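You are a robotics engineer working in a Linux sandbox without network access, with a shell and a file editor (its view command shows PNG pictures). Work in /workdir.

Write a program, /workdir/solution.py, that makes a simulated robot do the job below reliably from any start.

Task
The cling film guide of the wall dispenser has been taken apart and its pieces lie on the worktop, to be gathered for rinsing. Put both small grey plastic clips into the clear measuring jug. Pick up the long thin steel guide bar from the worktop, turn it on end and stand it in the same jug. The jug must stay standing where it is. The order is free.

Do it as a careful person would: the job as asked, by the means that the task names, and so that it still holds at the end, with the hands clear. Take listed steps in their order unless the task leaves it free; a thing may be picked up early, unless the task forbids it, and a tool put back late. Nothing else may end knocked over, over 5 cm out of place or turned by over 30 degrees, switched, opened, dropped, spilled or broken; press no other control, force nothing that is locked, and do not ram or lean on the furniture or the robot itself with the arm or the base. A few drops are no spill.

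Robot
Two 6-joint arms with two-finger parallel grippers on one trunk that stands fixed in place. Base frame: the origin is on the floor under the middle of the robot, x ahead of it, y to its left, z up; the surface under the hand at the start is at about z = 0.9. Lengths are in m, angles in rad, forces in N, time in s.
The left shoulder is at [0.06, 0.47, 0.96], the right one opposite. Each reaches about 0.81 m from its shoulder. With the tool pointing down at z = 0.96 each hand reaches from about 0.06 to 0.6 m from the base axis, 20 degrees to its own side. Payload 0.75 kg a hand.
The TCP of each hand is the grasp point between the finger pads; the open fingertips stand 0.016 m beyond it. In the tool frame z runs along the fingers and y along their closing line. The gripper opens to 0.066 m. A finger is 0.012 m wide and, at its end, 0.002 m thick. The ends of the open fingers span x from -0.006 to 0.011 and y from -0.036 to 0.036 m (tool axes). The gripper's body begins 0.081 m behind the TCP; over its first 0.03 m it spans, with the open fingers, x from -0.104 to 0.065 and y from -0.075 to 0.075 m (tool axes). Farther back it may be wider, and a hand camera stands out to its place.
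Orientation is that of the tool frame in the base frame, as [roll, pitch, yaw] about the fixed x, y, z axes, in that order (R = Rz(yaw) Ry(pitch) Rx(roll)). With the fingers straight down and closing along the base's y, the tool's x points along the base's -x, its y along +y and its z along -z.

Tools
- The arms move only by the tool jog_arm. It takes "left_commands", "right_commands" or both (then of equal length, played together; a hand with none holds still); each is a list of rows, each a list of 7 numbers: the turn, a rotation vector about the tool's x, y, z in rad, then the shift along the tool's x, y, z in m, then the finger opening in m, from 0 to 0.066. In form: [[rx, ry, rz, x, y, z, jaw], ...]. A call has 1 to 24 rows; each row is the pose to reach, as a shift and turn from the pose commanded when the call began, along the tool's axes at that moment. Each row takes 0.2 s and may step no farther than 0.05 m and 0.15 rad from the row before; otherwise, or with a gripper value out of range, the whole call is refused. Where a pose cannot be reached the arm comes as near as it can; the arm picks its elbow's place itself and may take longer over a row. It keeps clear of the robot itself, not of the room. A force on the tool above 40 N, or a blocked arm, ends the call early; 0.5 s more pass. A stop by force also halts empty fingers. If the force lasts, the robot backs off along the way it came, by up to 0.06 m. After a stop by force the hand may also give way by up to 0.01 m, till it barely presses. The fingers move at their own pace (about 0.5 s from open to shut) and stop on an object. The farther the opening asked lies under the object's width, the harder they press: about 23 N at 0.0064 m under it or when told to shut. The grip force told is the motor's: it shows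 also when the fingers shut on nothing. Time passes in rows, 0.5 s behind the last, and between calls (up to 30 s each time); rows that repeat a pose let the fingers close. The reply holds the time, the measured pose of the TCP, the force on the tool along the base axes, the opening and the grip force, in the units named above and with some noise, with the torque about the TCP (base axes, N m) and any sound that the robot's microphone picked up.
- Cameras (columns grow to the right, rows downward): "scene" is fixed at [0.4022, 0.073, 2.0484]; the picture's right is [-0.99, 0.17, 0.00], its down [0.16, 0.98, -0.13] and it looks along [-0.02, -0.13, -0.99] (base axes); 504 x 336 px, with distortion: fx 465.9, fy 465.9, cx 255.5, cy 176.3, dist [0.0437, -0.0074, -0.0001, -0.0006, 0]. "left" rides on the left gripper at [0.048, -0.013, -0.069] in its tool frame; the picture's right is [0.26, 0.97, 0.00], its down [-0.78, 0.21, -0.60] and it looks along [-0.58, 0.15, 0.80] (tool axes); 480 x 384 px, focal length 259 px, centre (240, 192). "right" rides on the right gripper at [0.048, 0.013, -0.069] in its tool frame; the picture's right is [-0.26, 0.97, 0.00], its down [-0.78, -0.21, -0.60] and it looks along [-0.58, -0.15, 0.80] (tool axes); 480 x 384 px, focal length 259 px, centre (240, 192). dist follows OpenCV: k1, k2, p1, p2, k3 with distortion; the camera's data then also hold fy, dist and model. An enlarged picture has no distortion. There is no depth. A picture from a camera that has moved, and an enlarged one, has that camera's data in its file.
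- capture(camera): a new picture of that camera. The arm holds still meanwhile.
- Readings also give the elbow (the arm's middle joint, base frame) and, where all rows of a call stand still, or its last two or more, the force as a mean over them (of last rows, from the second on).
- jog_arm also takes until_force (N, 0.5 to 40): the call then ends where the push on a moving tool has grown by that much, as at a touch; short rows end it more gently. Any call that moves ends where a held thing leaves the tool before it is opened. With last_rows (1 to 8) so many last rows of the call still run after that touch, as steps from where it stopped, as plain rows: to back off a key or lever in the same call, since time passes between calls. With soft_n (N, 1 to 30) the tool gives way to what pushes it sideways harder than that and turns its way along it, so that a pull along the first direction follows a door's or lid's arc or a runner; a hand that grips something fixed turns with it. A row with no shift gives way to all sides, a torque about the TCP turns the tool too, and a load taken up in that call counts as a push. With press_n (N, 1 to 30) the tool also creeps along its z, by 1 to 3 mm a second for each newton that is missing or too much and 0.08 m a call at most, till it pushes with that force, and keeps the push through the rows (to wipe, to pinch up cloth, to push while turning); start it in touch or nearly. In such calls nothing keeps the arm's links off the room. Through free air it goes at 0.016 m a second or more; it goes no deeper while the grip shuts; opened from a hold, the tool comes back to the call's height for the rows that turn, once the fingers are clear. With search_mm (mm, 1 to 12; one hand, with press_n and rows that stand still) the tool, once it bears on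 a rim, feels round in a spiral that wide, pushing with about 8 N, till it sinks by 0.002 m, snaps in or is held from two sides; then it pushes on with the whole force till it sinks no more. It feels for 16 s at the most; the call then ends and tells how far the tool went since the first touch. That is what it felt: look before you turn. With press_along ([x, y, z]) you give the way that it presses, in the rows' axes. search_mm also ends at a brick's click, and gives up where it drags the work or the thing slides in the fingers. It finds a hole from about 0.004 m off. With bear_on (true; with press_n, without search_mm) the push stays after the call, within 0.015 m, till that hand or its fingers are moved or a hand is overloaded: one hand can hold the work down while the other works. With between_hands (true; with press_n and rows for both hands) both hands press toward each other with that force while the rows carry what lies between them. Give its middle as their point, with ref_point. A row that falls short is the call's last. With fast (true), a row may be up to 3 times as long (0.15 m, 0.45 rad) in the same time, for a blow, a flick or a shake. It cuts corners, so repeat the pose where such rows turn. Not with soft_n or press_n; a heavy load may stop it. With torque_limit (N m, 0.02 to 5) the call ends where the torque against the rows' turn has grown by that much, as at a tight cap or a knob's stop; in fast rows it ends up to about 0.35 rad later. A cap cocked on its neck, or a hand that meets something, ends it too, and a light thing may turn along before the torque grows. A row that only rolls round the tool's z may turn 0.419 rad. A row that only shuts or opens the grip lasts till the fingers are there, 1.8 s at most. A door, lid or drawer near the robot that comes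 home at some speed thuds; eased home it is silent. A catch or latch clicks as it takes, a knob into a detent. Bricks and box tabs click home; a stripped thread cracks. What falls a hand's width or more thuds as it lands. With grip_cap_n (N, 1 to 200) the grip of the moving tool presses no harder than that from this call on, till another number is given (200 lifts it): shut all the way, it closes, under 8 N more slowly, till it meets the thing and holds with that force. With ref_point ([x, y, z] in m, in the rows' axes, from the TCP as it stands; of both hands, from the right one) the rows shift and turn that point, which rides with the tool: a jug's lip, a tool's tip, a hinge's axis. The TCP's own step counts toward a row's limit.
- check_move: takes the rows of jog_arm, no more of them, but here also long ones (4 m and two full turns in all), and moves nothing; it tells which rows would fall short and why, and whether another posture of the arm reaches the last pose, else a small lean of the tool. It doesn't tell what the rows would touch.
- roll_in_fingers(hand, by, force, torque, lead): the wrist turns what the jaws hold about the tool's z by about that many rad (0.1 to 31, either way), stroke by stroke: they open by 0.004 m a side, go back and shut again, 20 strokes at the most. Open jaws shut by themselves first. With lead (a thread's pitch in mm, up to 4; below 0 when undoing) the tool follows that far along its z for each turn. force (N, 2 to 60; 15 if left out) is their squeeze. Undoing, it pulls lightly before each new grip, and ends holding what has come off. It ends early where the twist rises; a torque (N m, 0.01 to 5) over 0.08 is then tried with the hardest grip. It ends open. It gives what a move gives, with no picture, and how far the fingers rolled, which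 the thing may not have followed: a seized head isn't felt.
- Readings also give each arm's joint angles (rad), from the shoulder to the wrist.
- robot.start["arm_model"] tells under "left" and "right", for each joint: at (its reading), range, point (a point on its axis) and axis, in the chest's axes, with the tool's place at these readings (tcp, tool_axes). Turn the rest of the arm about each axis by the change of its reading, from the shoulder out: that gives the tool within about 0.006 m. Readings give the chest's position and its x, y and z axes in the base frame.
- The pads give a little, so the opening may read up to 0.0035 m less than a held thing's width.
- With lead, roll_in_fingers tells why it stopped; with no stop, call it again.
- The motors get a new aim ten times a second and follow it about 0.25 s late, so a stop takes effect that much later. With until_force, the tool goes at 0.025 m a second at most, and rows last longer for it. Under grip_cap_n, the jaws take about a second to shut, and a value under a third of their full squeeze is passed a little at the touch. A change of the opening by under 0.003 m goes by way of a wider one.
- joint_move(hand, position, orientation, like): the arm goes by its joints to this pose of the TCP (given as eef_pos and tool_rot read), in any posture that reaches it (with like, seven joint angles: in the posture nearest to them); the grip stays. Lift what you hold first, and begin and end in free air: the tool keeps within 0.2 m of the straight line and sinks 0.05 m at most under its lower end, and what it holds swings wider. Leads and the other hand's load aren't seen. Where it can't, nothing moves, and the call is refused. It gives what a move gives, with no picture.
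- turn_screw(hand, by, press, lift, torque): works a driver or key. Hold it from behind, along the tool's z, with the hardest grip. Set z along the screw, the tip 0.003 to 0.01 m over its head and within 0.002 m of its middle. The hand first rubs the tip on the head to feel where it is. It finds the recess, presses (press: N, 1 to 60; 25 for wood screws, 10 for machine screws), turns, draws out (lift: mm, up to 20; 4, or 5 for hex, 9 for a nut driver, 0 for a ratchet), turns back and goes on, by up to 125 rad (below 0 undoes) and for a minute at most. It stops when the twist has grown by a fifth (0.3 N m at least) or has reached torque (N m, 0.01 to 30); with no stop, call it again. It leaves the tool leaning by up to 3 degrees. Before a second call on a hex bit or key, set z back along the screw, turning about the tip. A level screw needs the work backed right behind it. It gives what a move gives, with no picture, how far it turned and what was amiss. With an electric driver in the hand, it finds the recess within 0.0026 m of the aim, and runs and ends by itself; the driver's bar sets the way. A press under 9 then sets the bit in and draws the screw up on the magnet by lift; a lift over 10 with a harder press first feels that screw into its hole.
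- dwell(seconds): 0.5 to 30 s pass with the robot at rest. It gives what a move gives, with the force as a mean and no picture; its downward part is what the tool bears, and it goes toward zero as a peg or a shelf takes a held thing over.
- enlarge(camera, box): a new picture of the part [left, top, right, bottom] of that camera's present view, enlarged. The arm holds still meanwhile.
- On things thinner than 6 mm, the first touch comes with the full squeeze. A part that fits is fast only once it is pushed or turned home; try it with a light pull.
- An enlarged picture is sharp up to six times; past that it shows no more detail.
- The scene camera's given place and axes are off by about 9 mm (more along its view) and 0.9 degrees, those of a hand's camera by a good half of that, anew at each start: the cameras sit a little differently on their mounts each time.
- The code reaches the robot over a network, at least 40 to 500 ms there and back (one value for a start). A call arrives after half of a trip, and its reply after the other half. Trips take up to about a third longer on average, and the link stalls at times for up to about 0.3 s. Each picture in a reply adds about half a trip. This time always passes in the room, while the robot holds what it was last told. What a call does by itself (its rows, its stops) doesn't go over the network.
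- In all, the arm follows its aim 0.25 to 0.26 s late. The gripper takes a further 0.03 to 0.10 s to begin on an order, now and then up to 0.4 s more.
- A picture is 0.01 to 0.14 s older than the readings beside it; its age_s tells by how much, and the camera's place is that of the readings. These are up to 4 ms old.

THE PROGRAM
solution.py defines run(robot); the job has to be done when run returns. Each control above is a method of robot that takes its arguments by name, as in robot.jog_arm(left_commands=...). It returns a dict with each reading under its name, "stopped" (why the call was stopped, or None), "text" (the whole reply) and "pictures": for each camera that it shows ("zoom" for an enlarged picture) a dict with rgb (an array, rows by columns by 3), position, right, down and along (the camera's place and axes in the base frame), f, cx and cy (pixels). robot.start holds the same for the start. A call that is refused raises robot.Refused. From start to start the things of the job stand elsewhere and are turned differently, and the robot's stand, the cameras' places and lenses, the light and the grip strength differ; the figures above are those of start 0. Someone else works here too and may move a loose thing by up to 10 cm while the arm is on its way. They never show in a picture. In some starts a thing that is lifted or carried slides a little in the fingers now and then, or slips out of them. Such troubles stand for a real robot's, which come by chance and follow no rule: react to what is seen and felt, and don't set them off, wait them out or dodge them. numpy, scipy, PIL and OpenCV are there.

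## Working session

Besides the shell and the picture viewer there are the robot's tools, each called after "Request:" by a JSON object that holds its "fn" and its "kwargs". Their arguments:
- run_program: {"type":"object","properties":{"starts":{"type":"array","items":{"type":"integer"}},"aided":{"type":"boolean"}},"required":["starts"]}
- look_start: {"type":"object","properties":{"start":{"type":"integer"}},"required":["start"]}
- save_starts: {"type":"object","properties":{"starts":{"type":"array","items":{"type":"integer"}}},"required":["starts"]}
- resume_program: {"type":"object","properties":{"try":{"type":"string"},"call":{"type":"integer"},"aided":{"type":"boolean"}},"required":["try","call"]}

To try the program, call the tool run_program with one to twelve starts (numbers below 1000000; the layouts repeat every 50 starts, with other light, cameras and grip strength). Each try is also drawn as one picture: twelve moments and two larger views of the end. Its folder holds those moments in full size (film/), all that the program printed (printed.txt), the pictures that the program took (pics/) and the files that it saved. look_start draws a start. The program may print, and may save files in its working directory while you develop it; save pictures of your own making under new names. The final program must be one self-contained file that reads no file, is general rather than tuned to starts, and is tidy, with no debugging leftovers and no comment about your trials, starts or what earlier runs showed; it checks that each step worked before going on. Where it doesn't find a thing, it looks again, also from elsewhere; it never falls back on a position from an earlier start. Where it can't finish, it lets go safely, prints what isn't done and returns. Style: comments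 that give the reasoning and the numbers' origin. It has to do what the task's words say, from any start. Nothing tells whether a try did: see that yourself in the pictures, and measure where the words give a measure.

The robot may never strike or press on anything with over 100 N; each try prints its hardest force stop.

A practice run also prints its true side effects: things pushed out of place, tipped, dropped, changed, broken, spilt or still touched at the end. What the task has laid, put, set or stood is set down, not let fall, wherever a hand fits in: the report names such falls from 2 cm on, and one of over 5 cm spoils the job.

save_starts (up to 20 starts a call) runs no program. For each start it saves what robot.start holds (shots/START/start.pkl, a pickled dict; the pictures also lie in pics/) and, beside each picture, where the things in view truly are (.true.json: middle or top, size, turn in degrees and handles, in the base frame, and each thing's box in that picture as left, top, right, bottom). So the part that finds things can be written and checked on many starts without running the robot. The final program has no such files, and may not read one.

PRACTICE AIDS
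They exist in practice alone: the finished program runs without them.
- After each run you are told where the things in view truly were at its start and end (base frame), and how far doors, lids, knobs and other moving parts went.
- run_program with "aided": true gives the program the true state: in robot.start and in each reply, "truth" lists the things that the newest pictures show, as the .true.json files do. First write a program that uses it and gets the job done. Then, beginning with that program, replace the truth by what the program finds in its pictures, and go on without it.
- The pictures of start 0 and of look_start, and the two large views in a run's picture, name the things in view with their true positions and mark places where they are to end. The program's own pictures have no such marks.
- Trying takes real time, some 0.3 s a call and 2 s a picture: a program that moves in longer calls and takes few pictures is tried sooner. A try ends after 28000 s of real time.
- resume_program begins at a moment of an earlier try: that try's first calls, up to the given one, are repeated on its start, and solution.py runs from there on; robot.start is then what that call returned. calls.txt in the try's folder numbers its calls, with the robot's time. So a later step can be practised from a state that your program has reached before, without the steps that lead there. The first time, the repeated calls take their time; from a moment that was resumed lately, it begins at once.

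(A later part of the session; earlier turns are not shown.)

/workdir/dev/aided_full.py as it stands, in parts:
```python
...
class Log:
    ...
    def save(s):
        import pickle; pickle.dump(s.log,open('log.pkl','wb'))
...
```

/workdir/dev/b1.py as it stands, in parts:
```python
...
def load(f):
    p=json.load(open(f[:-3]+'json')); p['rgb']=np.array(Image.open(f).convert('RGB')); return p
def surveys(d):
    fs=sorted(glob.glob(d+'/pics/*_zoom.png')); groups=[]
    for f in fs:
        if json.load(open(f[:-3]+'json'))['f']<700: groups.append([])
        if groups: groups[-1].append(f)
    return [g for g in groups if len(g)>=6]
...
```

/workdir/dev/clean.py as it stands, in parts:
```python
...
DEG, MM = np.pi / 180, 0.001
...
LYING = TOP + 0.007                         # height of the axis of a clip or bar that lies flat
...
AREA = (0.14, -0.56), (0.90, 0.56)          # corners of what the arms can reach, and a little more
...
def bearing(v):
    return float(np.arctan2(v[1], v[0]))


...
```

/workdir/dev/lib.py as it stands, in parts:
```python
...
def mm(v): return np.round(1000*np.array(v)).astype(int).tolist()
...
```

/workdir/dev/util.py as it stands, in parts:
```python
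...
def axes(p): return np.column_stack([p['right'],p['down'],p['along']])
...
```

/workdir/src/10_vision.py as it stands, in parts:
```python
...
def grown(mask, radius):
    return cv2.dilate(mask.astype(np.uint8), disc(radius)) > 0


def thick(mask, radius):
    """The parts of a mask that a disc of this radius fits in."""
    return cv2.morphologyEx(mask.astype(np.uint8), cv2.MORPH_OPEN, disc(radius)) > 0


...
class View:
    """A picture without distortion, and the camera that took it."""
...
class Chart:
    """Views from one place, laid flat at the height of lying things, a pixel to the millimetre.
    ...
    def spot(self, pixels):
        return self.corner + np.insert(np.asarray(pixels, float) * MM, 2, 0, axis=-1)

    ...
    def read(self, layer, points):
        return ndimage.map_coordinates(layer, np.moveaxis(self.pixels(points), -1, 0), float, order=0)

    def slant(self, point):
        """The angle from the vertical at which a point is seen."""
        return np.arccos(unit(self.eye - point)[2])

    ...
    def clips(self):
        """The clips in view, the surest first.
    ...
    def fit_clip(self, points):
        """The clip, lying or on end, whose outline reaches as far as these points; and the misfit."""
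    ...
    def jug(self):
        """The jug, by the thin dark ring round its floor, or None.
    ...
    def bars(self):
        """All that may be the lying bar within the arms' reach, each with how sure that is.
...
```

View /workdir/dev/m.png

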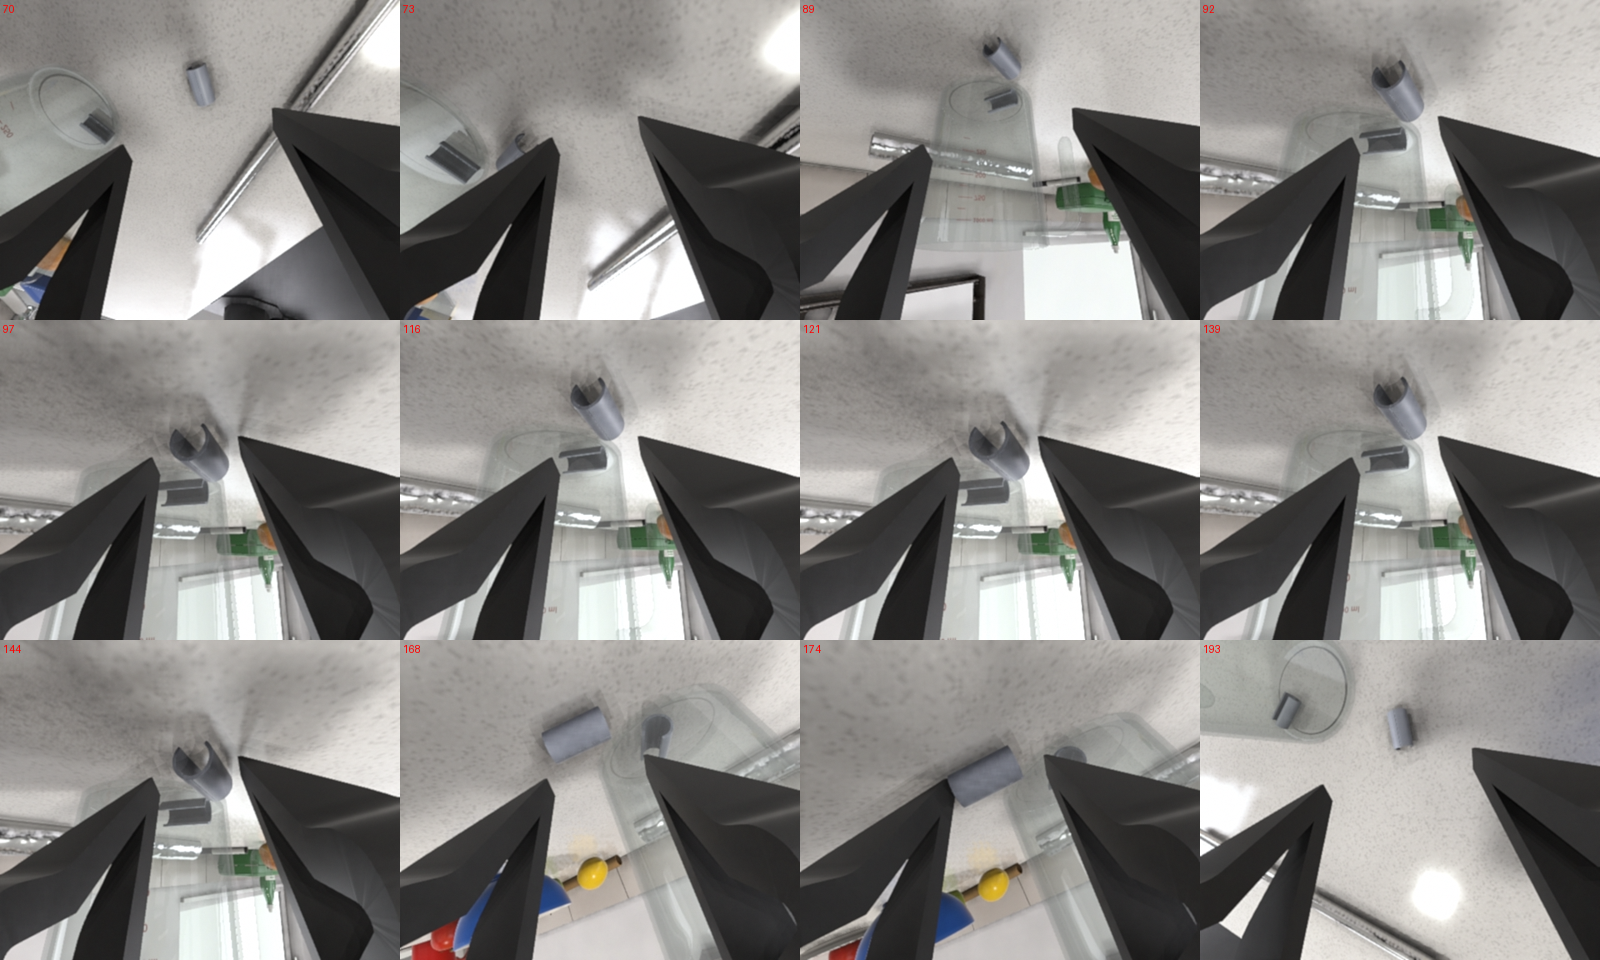

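```bash
cd /workdir && cat dev/lib.py | head -30; cat > dev/c1.py <<'E'
exec(open('dev/b1.py').read().split("def ends")[0])
d='runs/038_start1066'
for k,g in enumerate(surveys(d)):
    ch=Chart([View(load(f)) for f in g],*AREA); j=ch.jug()
    print(k,g[0][-12:],None if j is None else mm(j.foot)[:2],[(mm(c.middle)[:2],round(bearing(c.axis)/DEG)) for c in ch.clips()])
tiles=[]
for n in (92,97,121,144,168,174):
    v=View(load(f'{d}/pics/{n:03d}_right.png'))
    near=np.array([0.47,-0.085,LYING]); ch=Chart([v],near-0.14,near+0.14)
    print(n,[(mm(c.middle)[:2],round(bearing(c.axis)/DEG),round(ch.slant(c.middle)/DEG)) for c in ch.clips()])
    crockery = grown(thick((ch.blue > 0.22) & ~ch.black, 1), 6)
    m=thick(ch.seen & (ch.blue > 0.045) & ~ch.black & ~crockery, 2)
    parts,_=ndimage.label(m)
    for i in range(1,parts.max()+1):
        p=parts==i
        if p.sum()>100:
            f=ch.fit_clip(ch.spot(np.argwhere(p))); print('   part',p.sum(),mm(f[0].middle)[:2],round(f[1],4),round(ch.slant(f[0].middle)/DEG), np.round(np.percentile(ch.blue[p],[50,95]),3))
    g=(170+ch.shade*120).clip(0,255); im=np.dstack([g,g,g]); im[~ch.seen]=0
    b=np.dstack([(128+ch.blue*900).clip(0,255)]*3); b[m,0]=0
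    tiles.append(np.vstack([im,b]))
Image.fromarray(np.hstack(tiles).astype('u1')).save('dev/m.png')
E
python dev/c1.py
```

```text
import sys,time; sys.path.insert(0,'/workdir/dev')
from util import *; from mont import montage
for f in sorted(glob.glob('/workdir/src/[0-9]*.py')): exec(compile(open(f).read(),f,'exec'))
def parse(T):
    jug=bar=None; clips=[]
    for o in T:
        y=np.radians(o.get('yaw',0)); c=np.array(o['centre'])
        if o['name']=='measuring jug': jug=Jug(c-0.0137*heading(y),[y])
        if o['name']=='guide bar': bar=bar_at(c,y)
        if o['name']=='film clip': clips.append(clip_at(c+0.0038*heading(y-np.pi/2),y))
    return jug,bar,clips
def dang(a,b,p=180): return (np.degrees(a-b)+p/2)%p-p/2
def mm(v): return np.round(1000*np.array(v)).astype(int).tolist()
RUNS=['010_start1','010_start2','010_start3','007_start4','010_start6','010_start7','010_start9','007_start10']
def old_chart(run):
    L,P=run_pics(run); V=[View(pickle.load(open('shots/%s/start.pkl'%run.split('start')[1],'rb'))['pictures']['scene'])]; T={}
    for i,t,p,r,l in P:
        if t=='survey':
            V.append(View(p))
            for o in r['truth']: T[o['name'],tuple(o['centre'])]=o
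    return Chart(V,(0.14,-0.56),(0.9,0.56)),parse(T.values())
def report(ch,T):
    jug,bar,clips=T; j=ch.jug(); s,m,y=ch.band(np.arange(0,180,1.5)*DEG,BAR_LENGTH,2.0,2,ch.seen); C=ch.clips()
    out='jug '+(str(mm(j.foot-jug.foot)[:2])+' h %s n%d'%(np.round([dang(j.handles,jug.handles[0],360).min(),dang(j.handles,jug.handles[0],360).max()]),len(j.handles)) if j and jug else 'NONE')
    out+=' bar %.2f %s %.1f'%(s,mm(m-bar.middle)[:2],dang(y,bearing(bar.axis))) if bar else ' nobar %.2f'%s
    for c in C:
        t=min(clips,key=lambda k:np.linalg.norm(k.middle-c.middle)); out+=' clip %s %.0f'%(mm(c.middle-t.middle)[:2],dang(bearing(c.axis),bearing(t.axis)))
    return out+('' if len(C)==len(clips) else '  <<<<< %d of %d'%(len(C),len(clips)))
def states(run):
    L,P=run_pics(run); S=pickle.load(open(f'/workdir/runs/{run}/state.pkl','rb'))
0 002_zoom.png [533, -90] [([421, -176], 126), ([257, -59], 78)]
1 060_zoom.png [533, -89] [([421, -176], 129), ([505, -92], 153)]
2 079_zoom.png [533, -89] [([462, -119], 69), ([505, -92], 156)]
3 102_zoom.png [533, -89] [([462, -119], 69), ([505, -92], 153)]
4 126_zoom.png [533, -89] [([462, -119], 69), ([505, -92], 156)]
5 148_zoom.png [533, -89] [([462, -119], 69), ([505, -92], 156)]
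6 182_zoom.png [546, -84] [([531, -187], 27)]
7 237_zoom.png [546, -84] [([513, -104], 111)]
8 309_zoom.png [545, -85] [([514, -100], 0)]
92 [([474, -103], 81, 54)]
   part 668 [474, -103] 0.0024 54 [0.09  0.101]
   part 217 [507, -76] 0.0068 64 [0.054 0.061]
97 [([470, -111], 129, 64)]
   part 838 [475, -102] 0.0038 66 [0.07  0.085]
121 [([470, -111], 129, 63)]
   part 843 [476, -103] 0.0037 66 [0.069 0.085]
144 [([470, -112], 129, 63)]
   part 802 [475, -103] 0.0035 65 [0.069 0.086]
168 [([472, -111], 78, 50), ([512, -78], 171, 59)]
   part 854 [472, -111] 0.0007 50 [0.113 0.12 ]
   part 399 [512, -78] 0.0024 59 [0.058 0.072]
174 [([475, -110], 78, 61)]
   part 1190 [475, -110] 0.0008 61 [0.112 0.12 ]
```

View /workdir/dev/m.png

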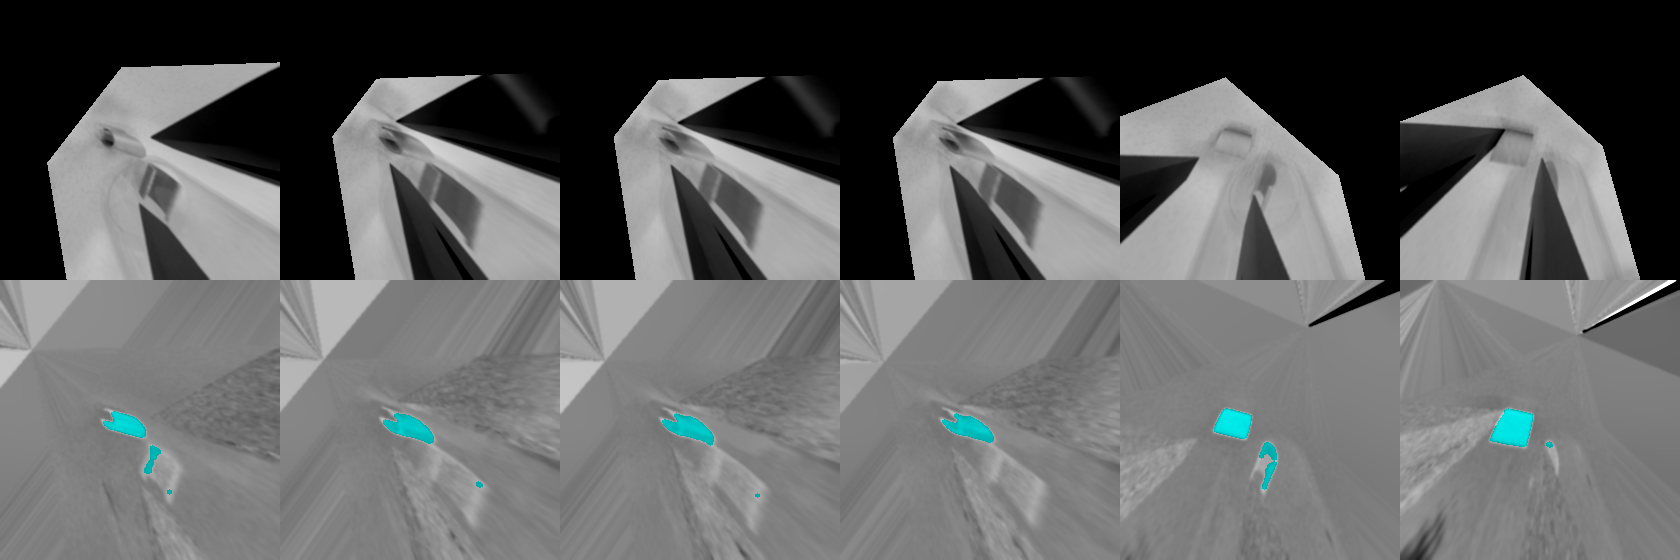

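```bash
cd /workdir && cat > dev/c2.py <<'E'
exec(open('dev/b1.py').read().split("def ends")[0])
import os
rows=[]
for d in sorted(glob.glob('runs/02[89]_*')+glob.glob('runs/03[012]_*')+glob.glob('runs/03[78]_*')) if len(sys.argv)<2 else sorted(sum([glob.glob(f'runs/{a}_*') for a in sys.argv[1:]],[])):
    P=open(d+'/printed.txt').read()
    if 'does not find' not in P and 'turned' not in P and 'line up' not in P and 'nothing' not in P: continue
    fs=[f for f in sorted(glob.glob(d+'/pics/*.png'),key=lambda f:int(os.path.basename(f).split('_')[0])) if not f.endswith('scene.png') and not os.path.basename(f).startswith('000')]
    seq=[]
    for f in fs:
        if 'zoom' in f:
            if json.load(open(f[:-3]+'json'))['f']<700: seq.append(['Z'])
            if seq and seq[-1][0]=='Z': seq[-1].append(f)
        else:
            if not seq or seq[-1][0]!='H': seq.append(['H'])
            seq[-1].append(f)
    for i in range(1,len(seq)-1):
        if seq[i][0]=='H' and seq[i+1][0]=='Z' and len(seq[i+1])>=7 and len(seq[i-1])>=7:
            def st(g):
                ch=Chart([View(load(f)) for f in g[1:]],*AREA); b=max(ch.bars(),key=cost_of,default=(0,None))[1]
                return [c.middle for c in ch.clips()]+([b.middle] if b is not None else [])
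            a,b=st(seq[i-1]),st(seq[i+1])
            moved=max(min(np.linalg.norm(p-q) for q in b) for p in a)
            if moved<0.012: rows.append((d,seq[i][-1],len(seq[i])-1)); print(d,seq[i][-1][-14:],len(seq[i])-1,'unmoved',flush=True)
            else: print('   ',d[5:],len(seq[i])-1,'moved',round(moved*1000),flush=True)
if rows:
    W=Image.new('RGB',(5*320,256*((len(rows)+4)//5)))
    for i,(d,f,n) in enumerate(rows):
        im=Image.open(f).convert('RGB').resize((320,256)); ImageDraw.Draw(im).text((3,3),d[5:]+' '+f[-14:]+' %d'%n,fill=(255,0,0)); W.paste(im,(i%5*320,i//5*256))
    W.save('dev/m.png')
E
ls runs | cut -c1-3 | uniq -c | tail -14; timeout 560 python dev/c2.py
```

```text
      1 025
      5 026
      6 027
     10 028
     10 029
     10 030
     10 031
     10 032
      3 033
      2 034
      1 035
      2 036
     10 037
     10 038
    028_start1002 2 moved 63
    028_start1003 2 moved 78
    028_start1003 4 moved 202
    028_start1005 2 moved 48
runs/028_start1006 /014_right.png 2 unmoved
    028_start1006 2 moved 73
    028_start1008 2 moved 80
    028_start1009 2 moved 89
    029_start1011 2 moved 77
runs/029_start1011 /031_right.png 2 unmoved
runs/029_start1014 /085_right.png 4 unmoved
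runs/029_start1014 /116_right.png 4 unmoved
    029_start1019 2 moved 75
runs/029_start1019 s/042_left.png 2 unmoved
    030_start1020 2 moved 47
    030_start1024 2 moved 59
    030_start1025 2 moved 55
    030_start1027 2 moved 96
    031_start1031 2 moved 70
    031_start1035 2 moved 63
    031_start1035 2 moved 500
    031_start1037 2 moved 86
    031_start1039 2 moved 90
    031_start1039 3 moved 134
    032_start1043 2 moved 57
    032_start1043 2 moved 128
runs/032_start1043 /220_right.png 2 unmoved
runs/032_start1043 /271_right.png 2 unmoved
    032_start1045 2 moved 66
    032_start1046 2 moved 72
    032_start1047 2 moved 63
    032_start1047 3 moved 192
runs/037_start1050 /014_right.png 2 unmoved
    037_start1050 3 moved 204
    037_start1050 2 moved 57
    037_start1051 2 moved 97
    037_start1054 2 moved 53
runs/037_start1054 s/040_left.png 2 unmoved
    037_start1056 2 moved 59
    037_start1059 2 moved 54
    038_start1066 2 moved 70
runs/038_start1066 /097_right.png 3 unmoved
runs/038_start1066 /121_right.png 3 unmoved
runs/038_start1066 /144_right.png 3 unmoved
    038_start1066 4 moved 99
    038_start1069 2 moved 46
```

View /workdir/dev/m.png

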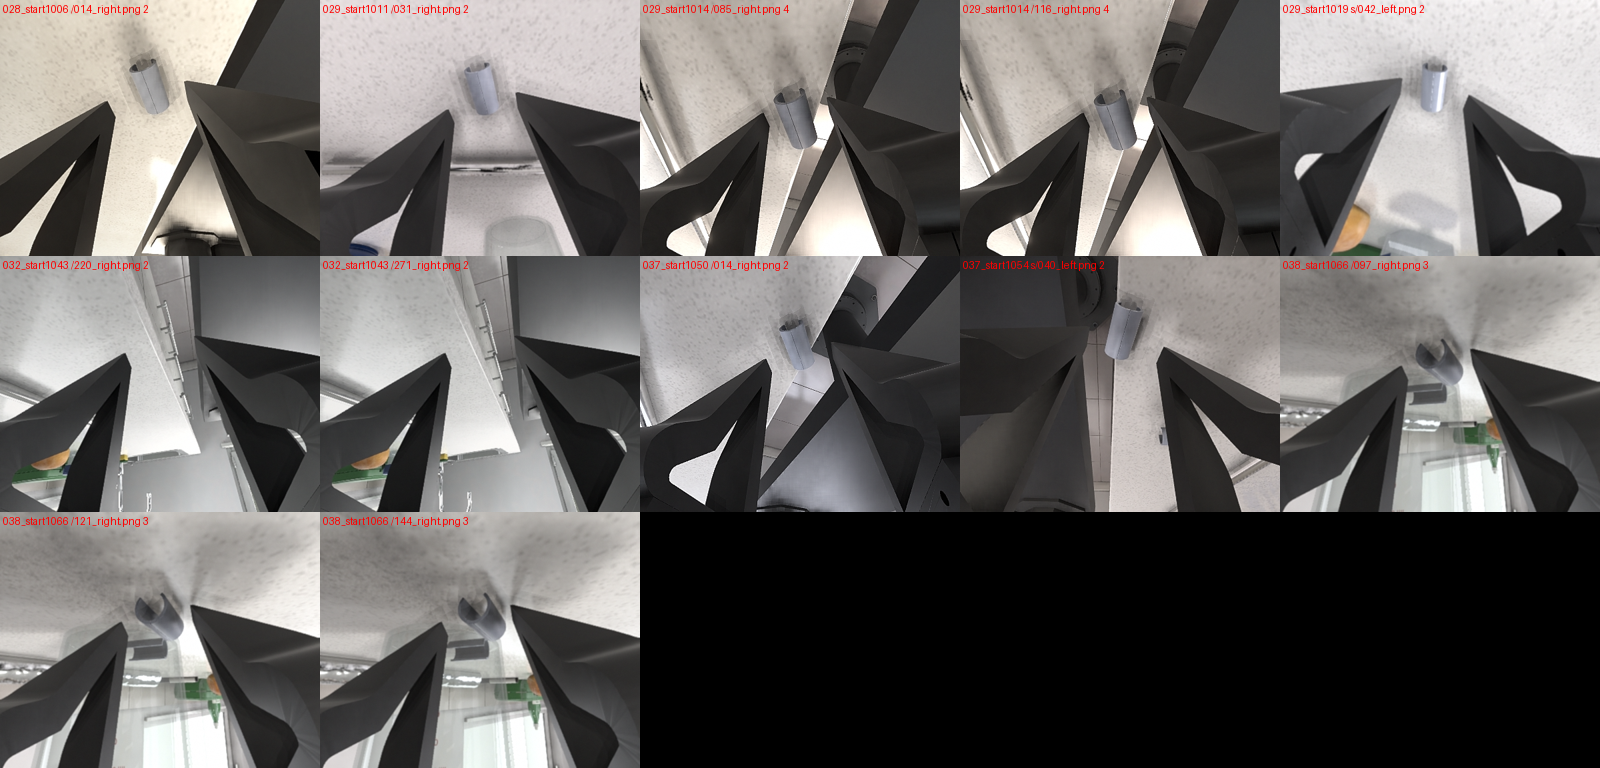

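```bash
cd /workdir && cat dev/ed.py; cat > dev/c3.py <<'E'
exec(open('dev/b1.py').read().split("def ends")[0])
import os
from multiprocessing import Pool
def parts_of(self):
    crockery = grown(thick((self.blue > 0.22) & ~self.black, 1), 6)
    parts, _ = ndimage.label(thick(self.seen & (self.blue > 0.045) & ~self.black & ~crockery, 2))
    for index, box in enumerate(ndimage.find_objects(parts), 1):
        box = tuple(slice(max(0, side.start - 12), side.stop + 12) for side in box)
        part, blue = parts[box] == index, self.blue[box]
        around = grown(part, 10) & ~grown(part, 4) & self.open[box] & (parts[box] == 0)
        if not 150 < part.sum() < 3000 or around.sum() < 50: continue
        ground = np.median(blue[around])
        why=''
        if np.median(blue[part]) < ground + 0.05: why='faint'
        if np.percentile(blue[part], 95) > ground + 0.17: why='blue'
        if np.percentile(self.shade[box][part], 25) > 0: why='glint'
        points = self.spot(np.argwhere(part) + [box[0].start, box[1].start])
        c,m=self.fit_clip(points)
        yield c.middle,int(part.sum()),m,self.slant(c.middle)/DEG,why,float(np.median(blue[part])-ground)
def one(f):
    v=View(load(f)); ray=v.axes@np.linalg.inv(v.lens)@[240,130,1]
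    if ray[2]>-0.1: return []
    near=v.eye+ray*(LYING-v.eye[2])/ray[2]
    try: ch=Chart([v],near-0.14,near+0.14)
    except Setback: return []
    return [(f,np.linalg.norm(p[0]-near))+p[1:] for p in parts_of(ch)]
if __name__=='__main__':
    cv2.setNumThreads(1)
    fs=[f for r in ('028','029','030','031','032','037','038') for f in sorted(glob.glob(f'runs/{r}_*/pics/*t.png')) if not os.path.basename(f).startswith('000')]
    print(len(fs))
    with Pool(os.cpu_count()) as p: R=sum(p.map(one,fs,8),[])
    pickle.dump(R,open('/tmp/parts.pkl','wb'))
E
nproc; time python dev/c3.py; python - <<'E'
import pickle,numpy as np
R=pickle.load(open('/tmp/parts.pkl','rb'))
for f,d,a,m,s,why,c in R:
    if d<0.035 and not why and a>700 and m>0.002 or d<0.03 and a>400 and (why or a>1500 or m>np.interp(s,(37,40,60),(0.0028,0.004,0.006))*0.9): print(f[5:].replace('/pics/',' '),round(d*1000),a,round(a*np.cos(np.radians(s))),round(m,4),round(s),why,round(c,3))
E
```

```text
def sub(f,a,b):
    s=open(f).read(); assert s.count(a)==1,(f,a,s.count(a)); open(f,'w').write(s.replace(a,b))
def between(f,a,b,new):
    s=open(f).read(); i=s.index(a); j=s.index(b,i+1); open(f,'w').write(s[:i]+new+s[j:])
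H,V,A,P,J=['/workdir/src/'+n for n in('00_head.py','10_vision.py','20_arm.py','40_plan.py','50_job.py')]
2
828
028_start1009 134_right.png 29 404 229 0.004 55 glint 0.127
030_start1029 063_right.png 26 1013 888 0.0036 29  0.071
031_start1032 120_right.png 10 437 370 0.0032 32  0.079
032_start1048 020_right.png 21 1178 1091 0.0062 22  0.071
032_start1048 027_right.png 21 837 765 0.0026 24  0.085
038_start1066 097_right.png 25 837 339 0.0037 66  0.066
038_start1066 121_right.png 24 849 344 0.0037 66  0.065
038_start1066 144_right.png 23 794 328 0.0037 66  0.069
real	0m23.309s
user	0m41.634s
sys	0m3.284s
```

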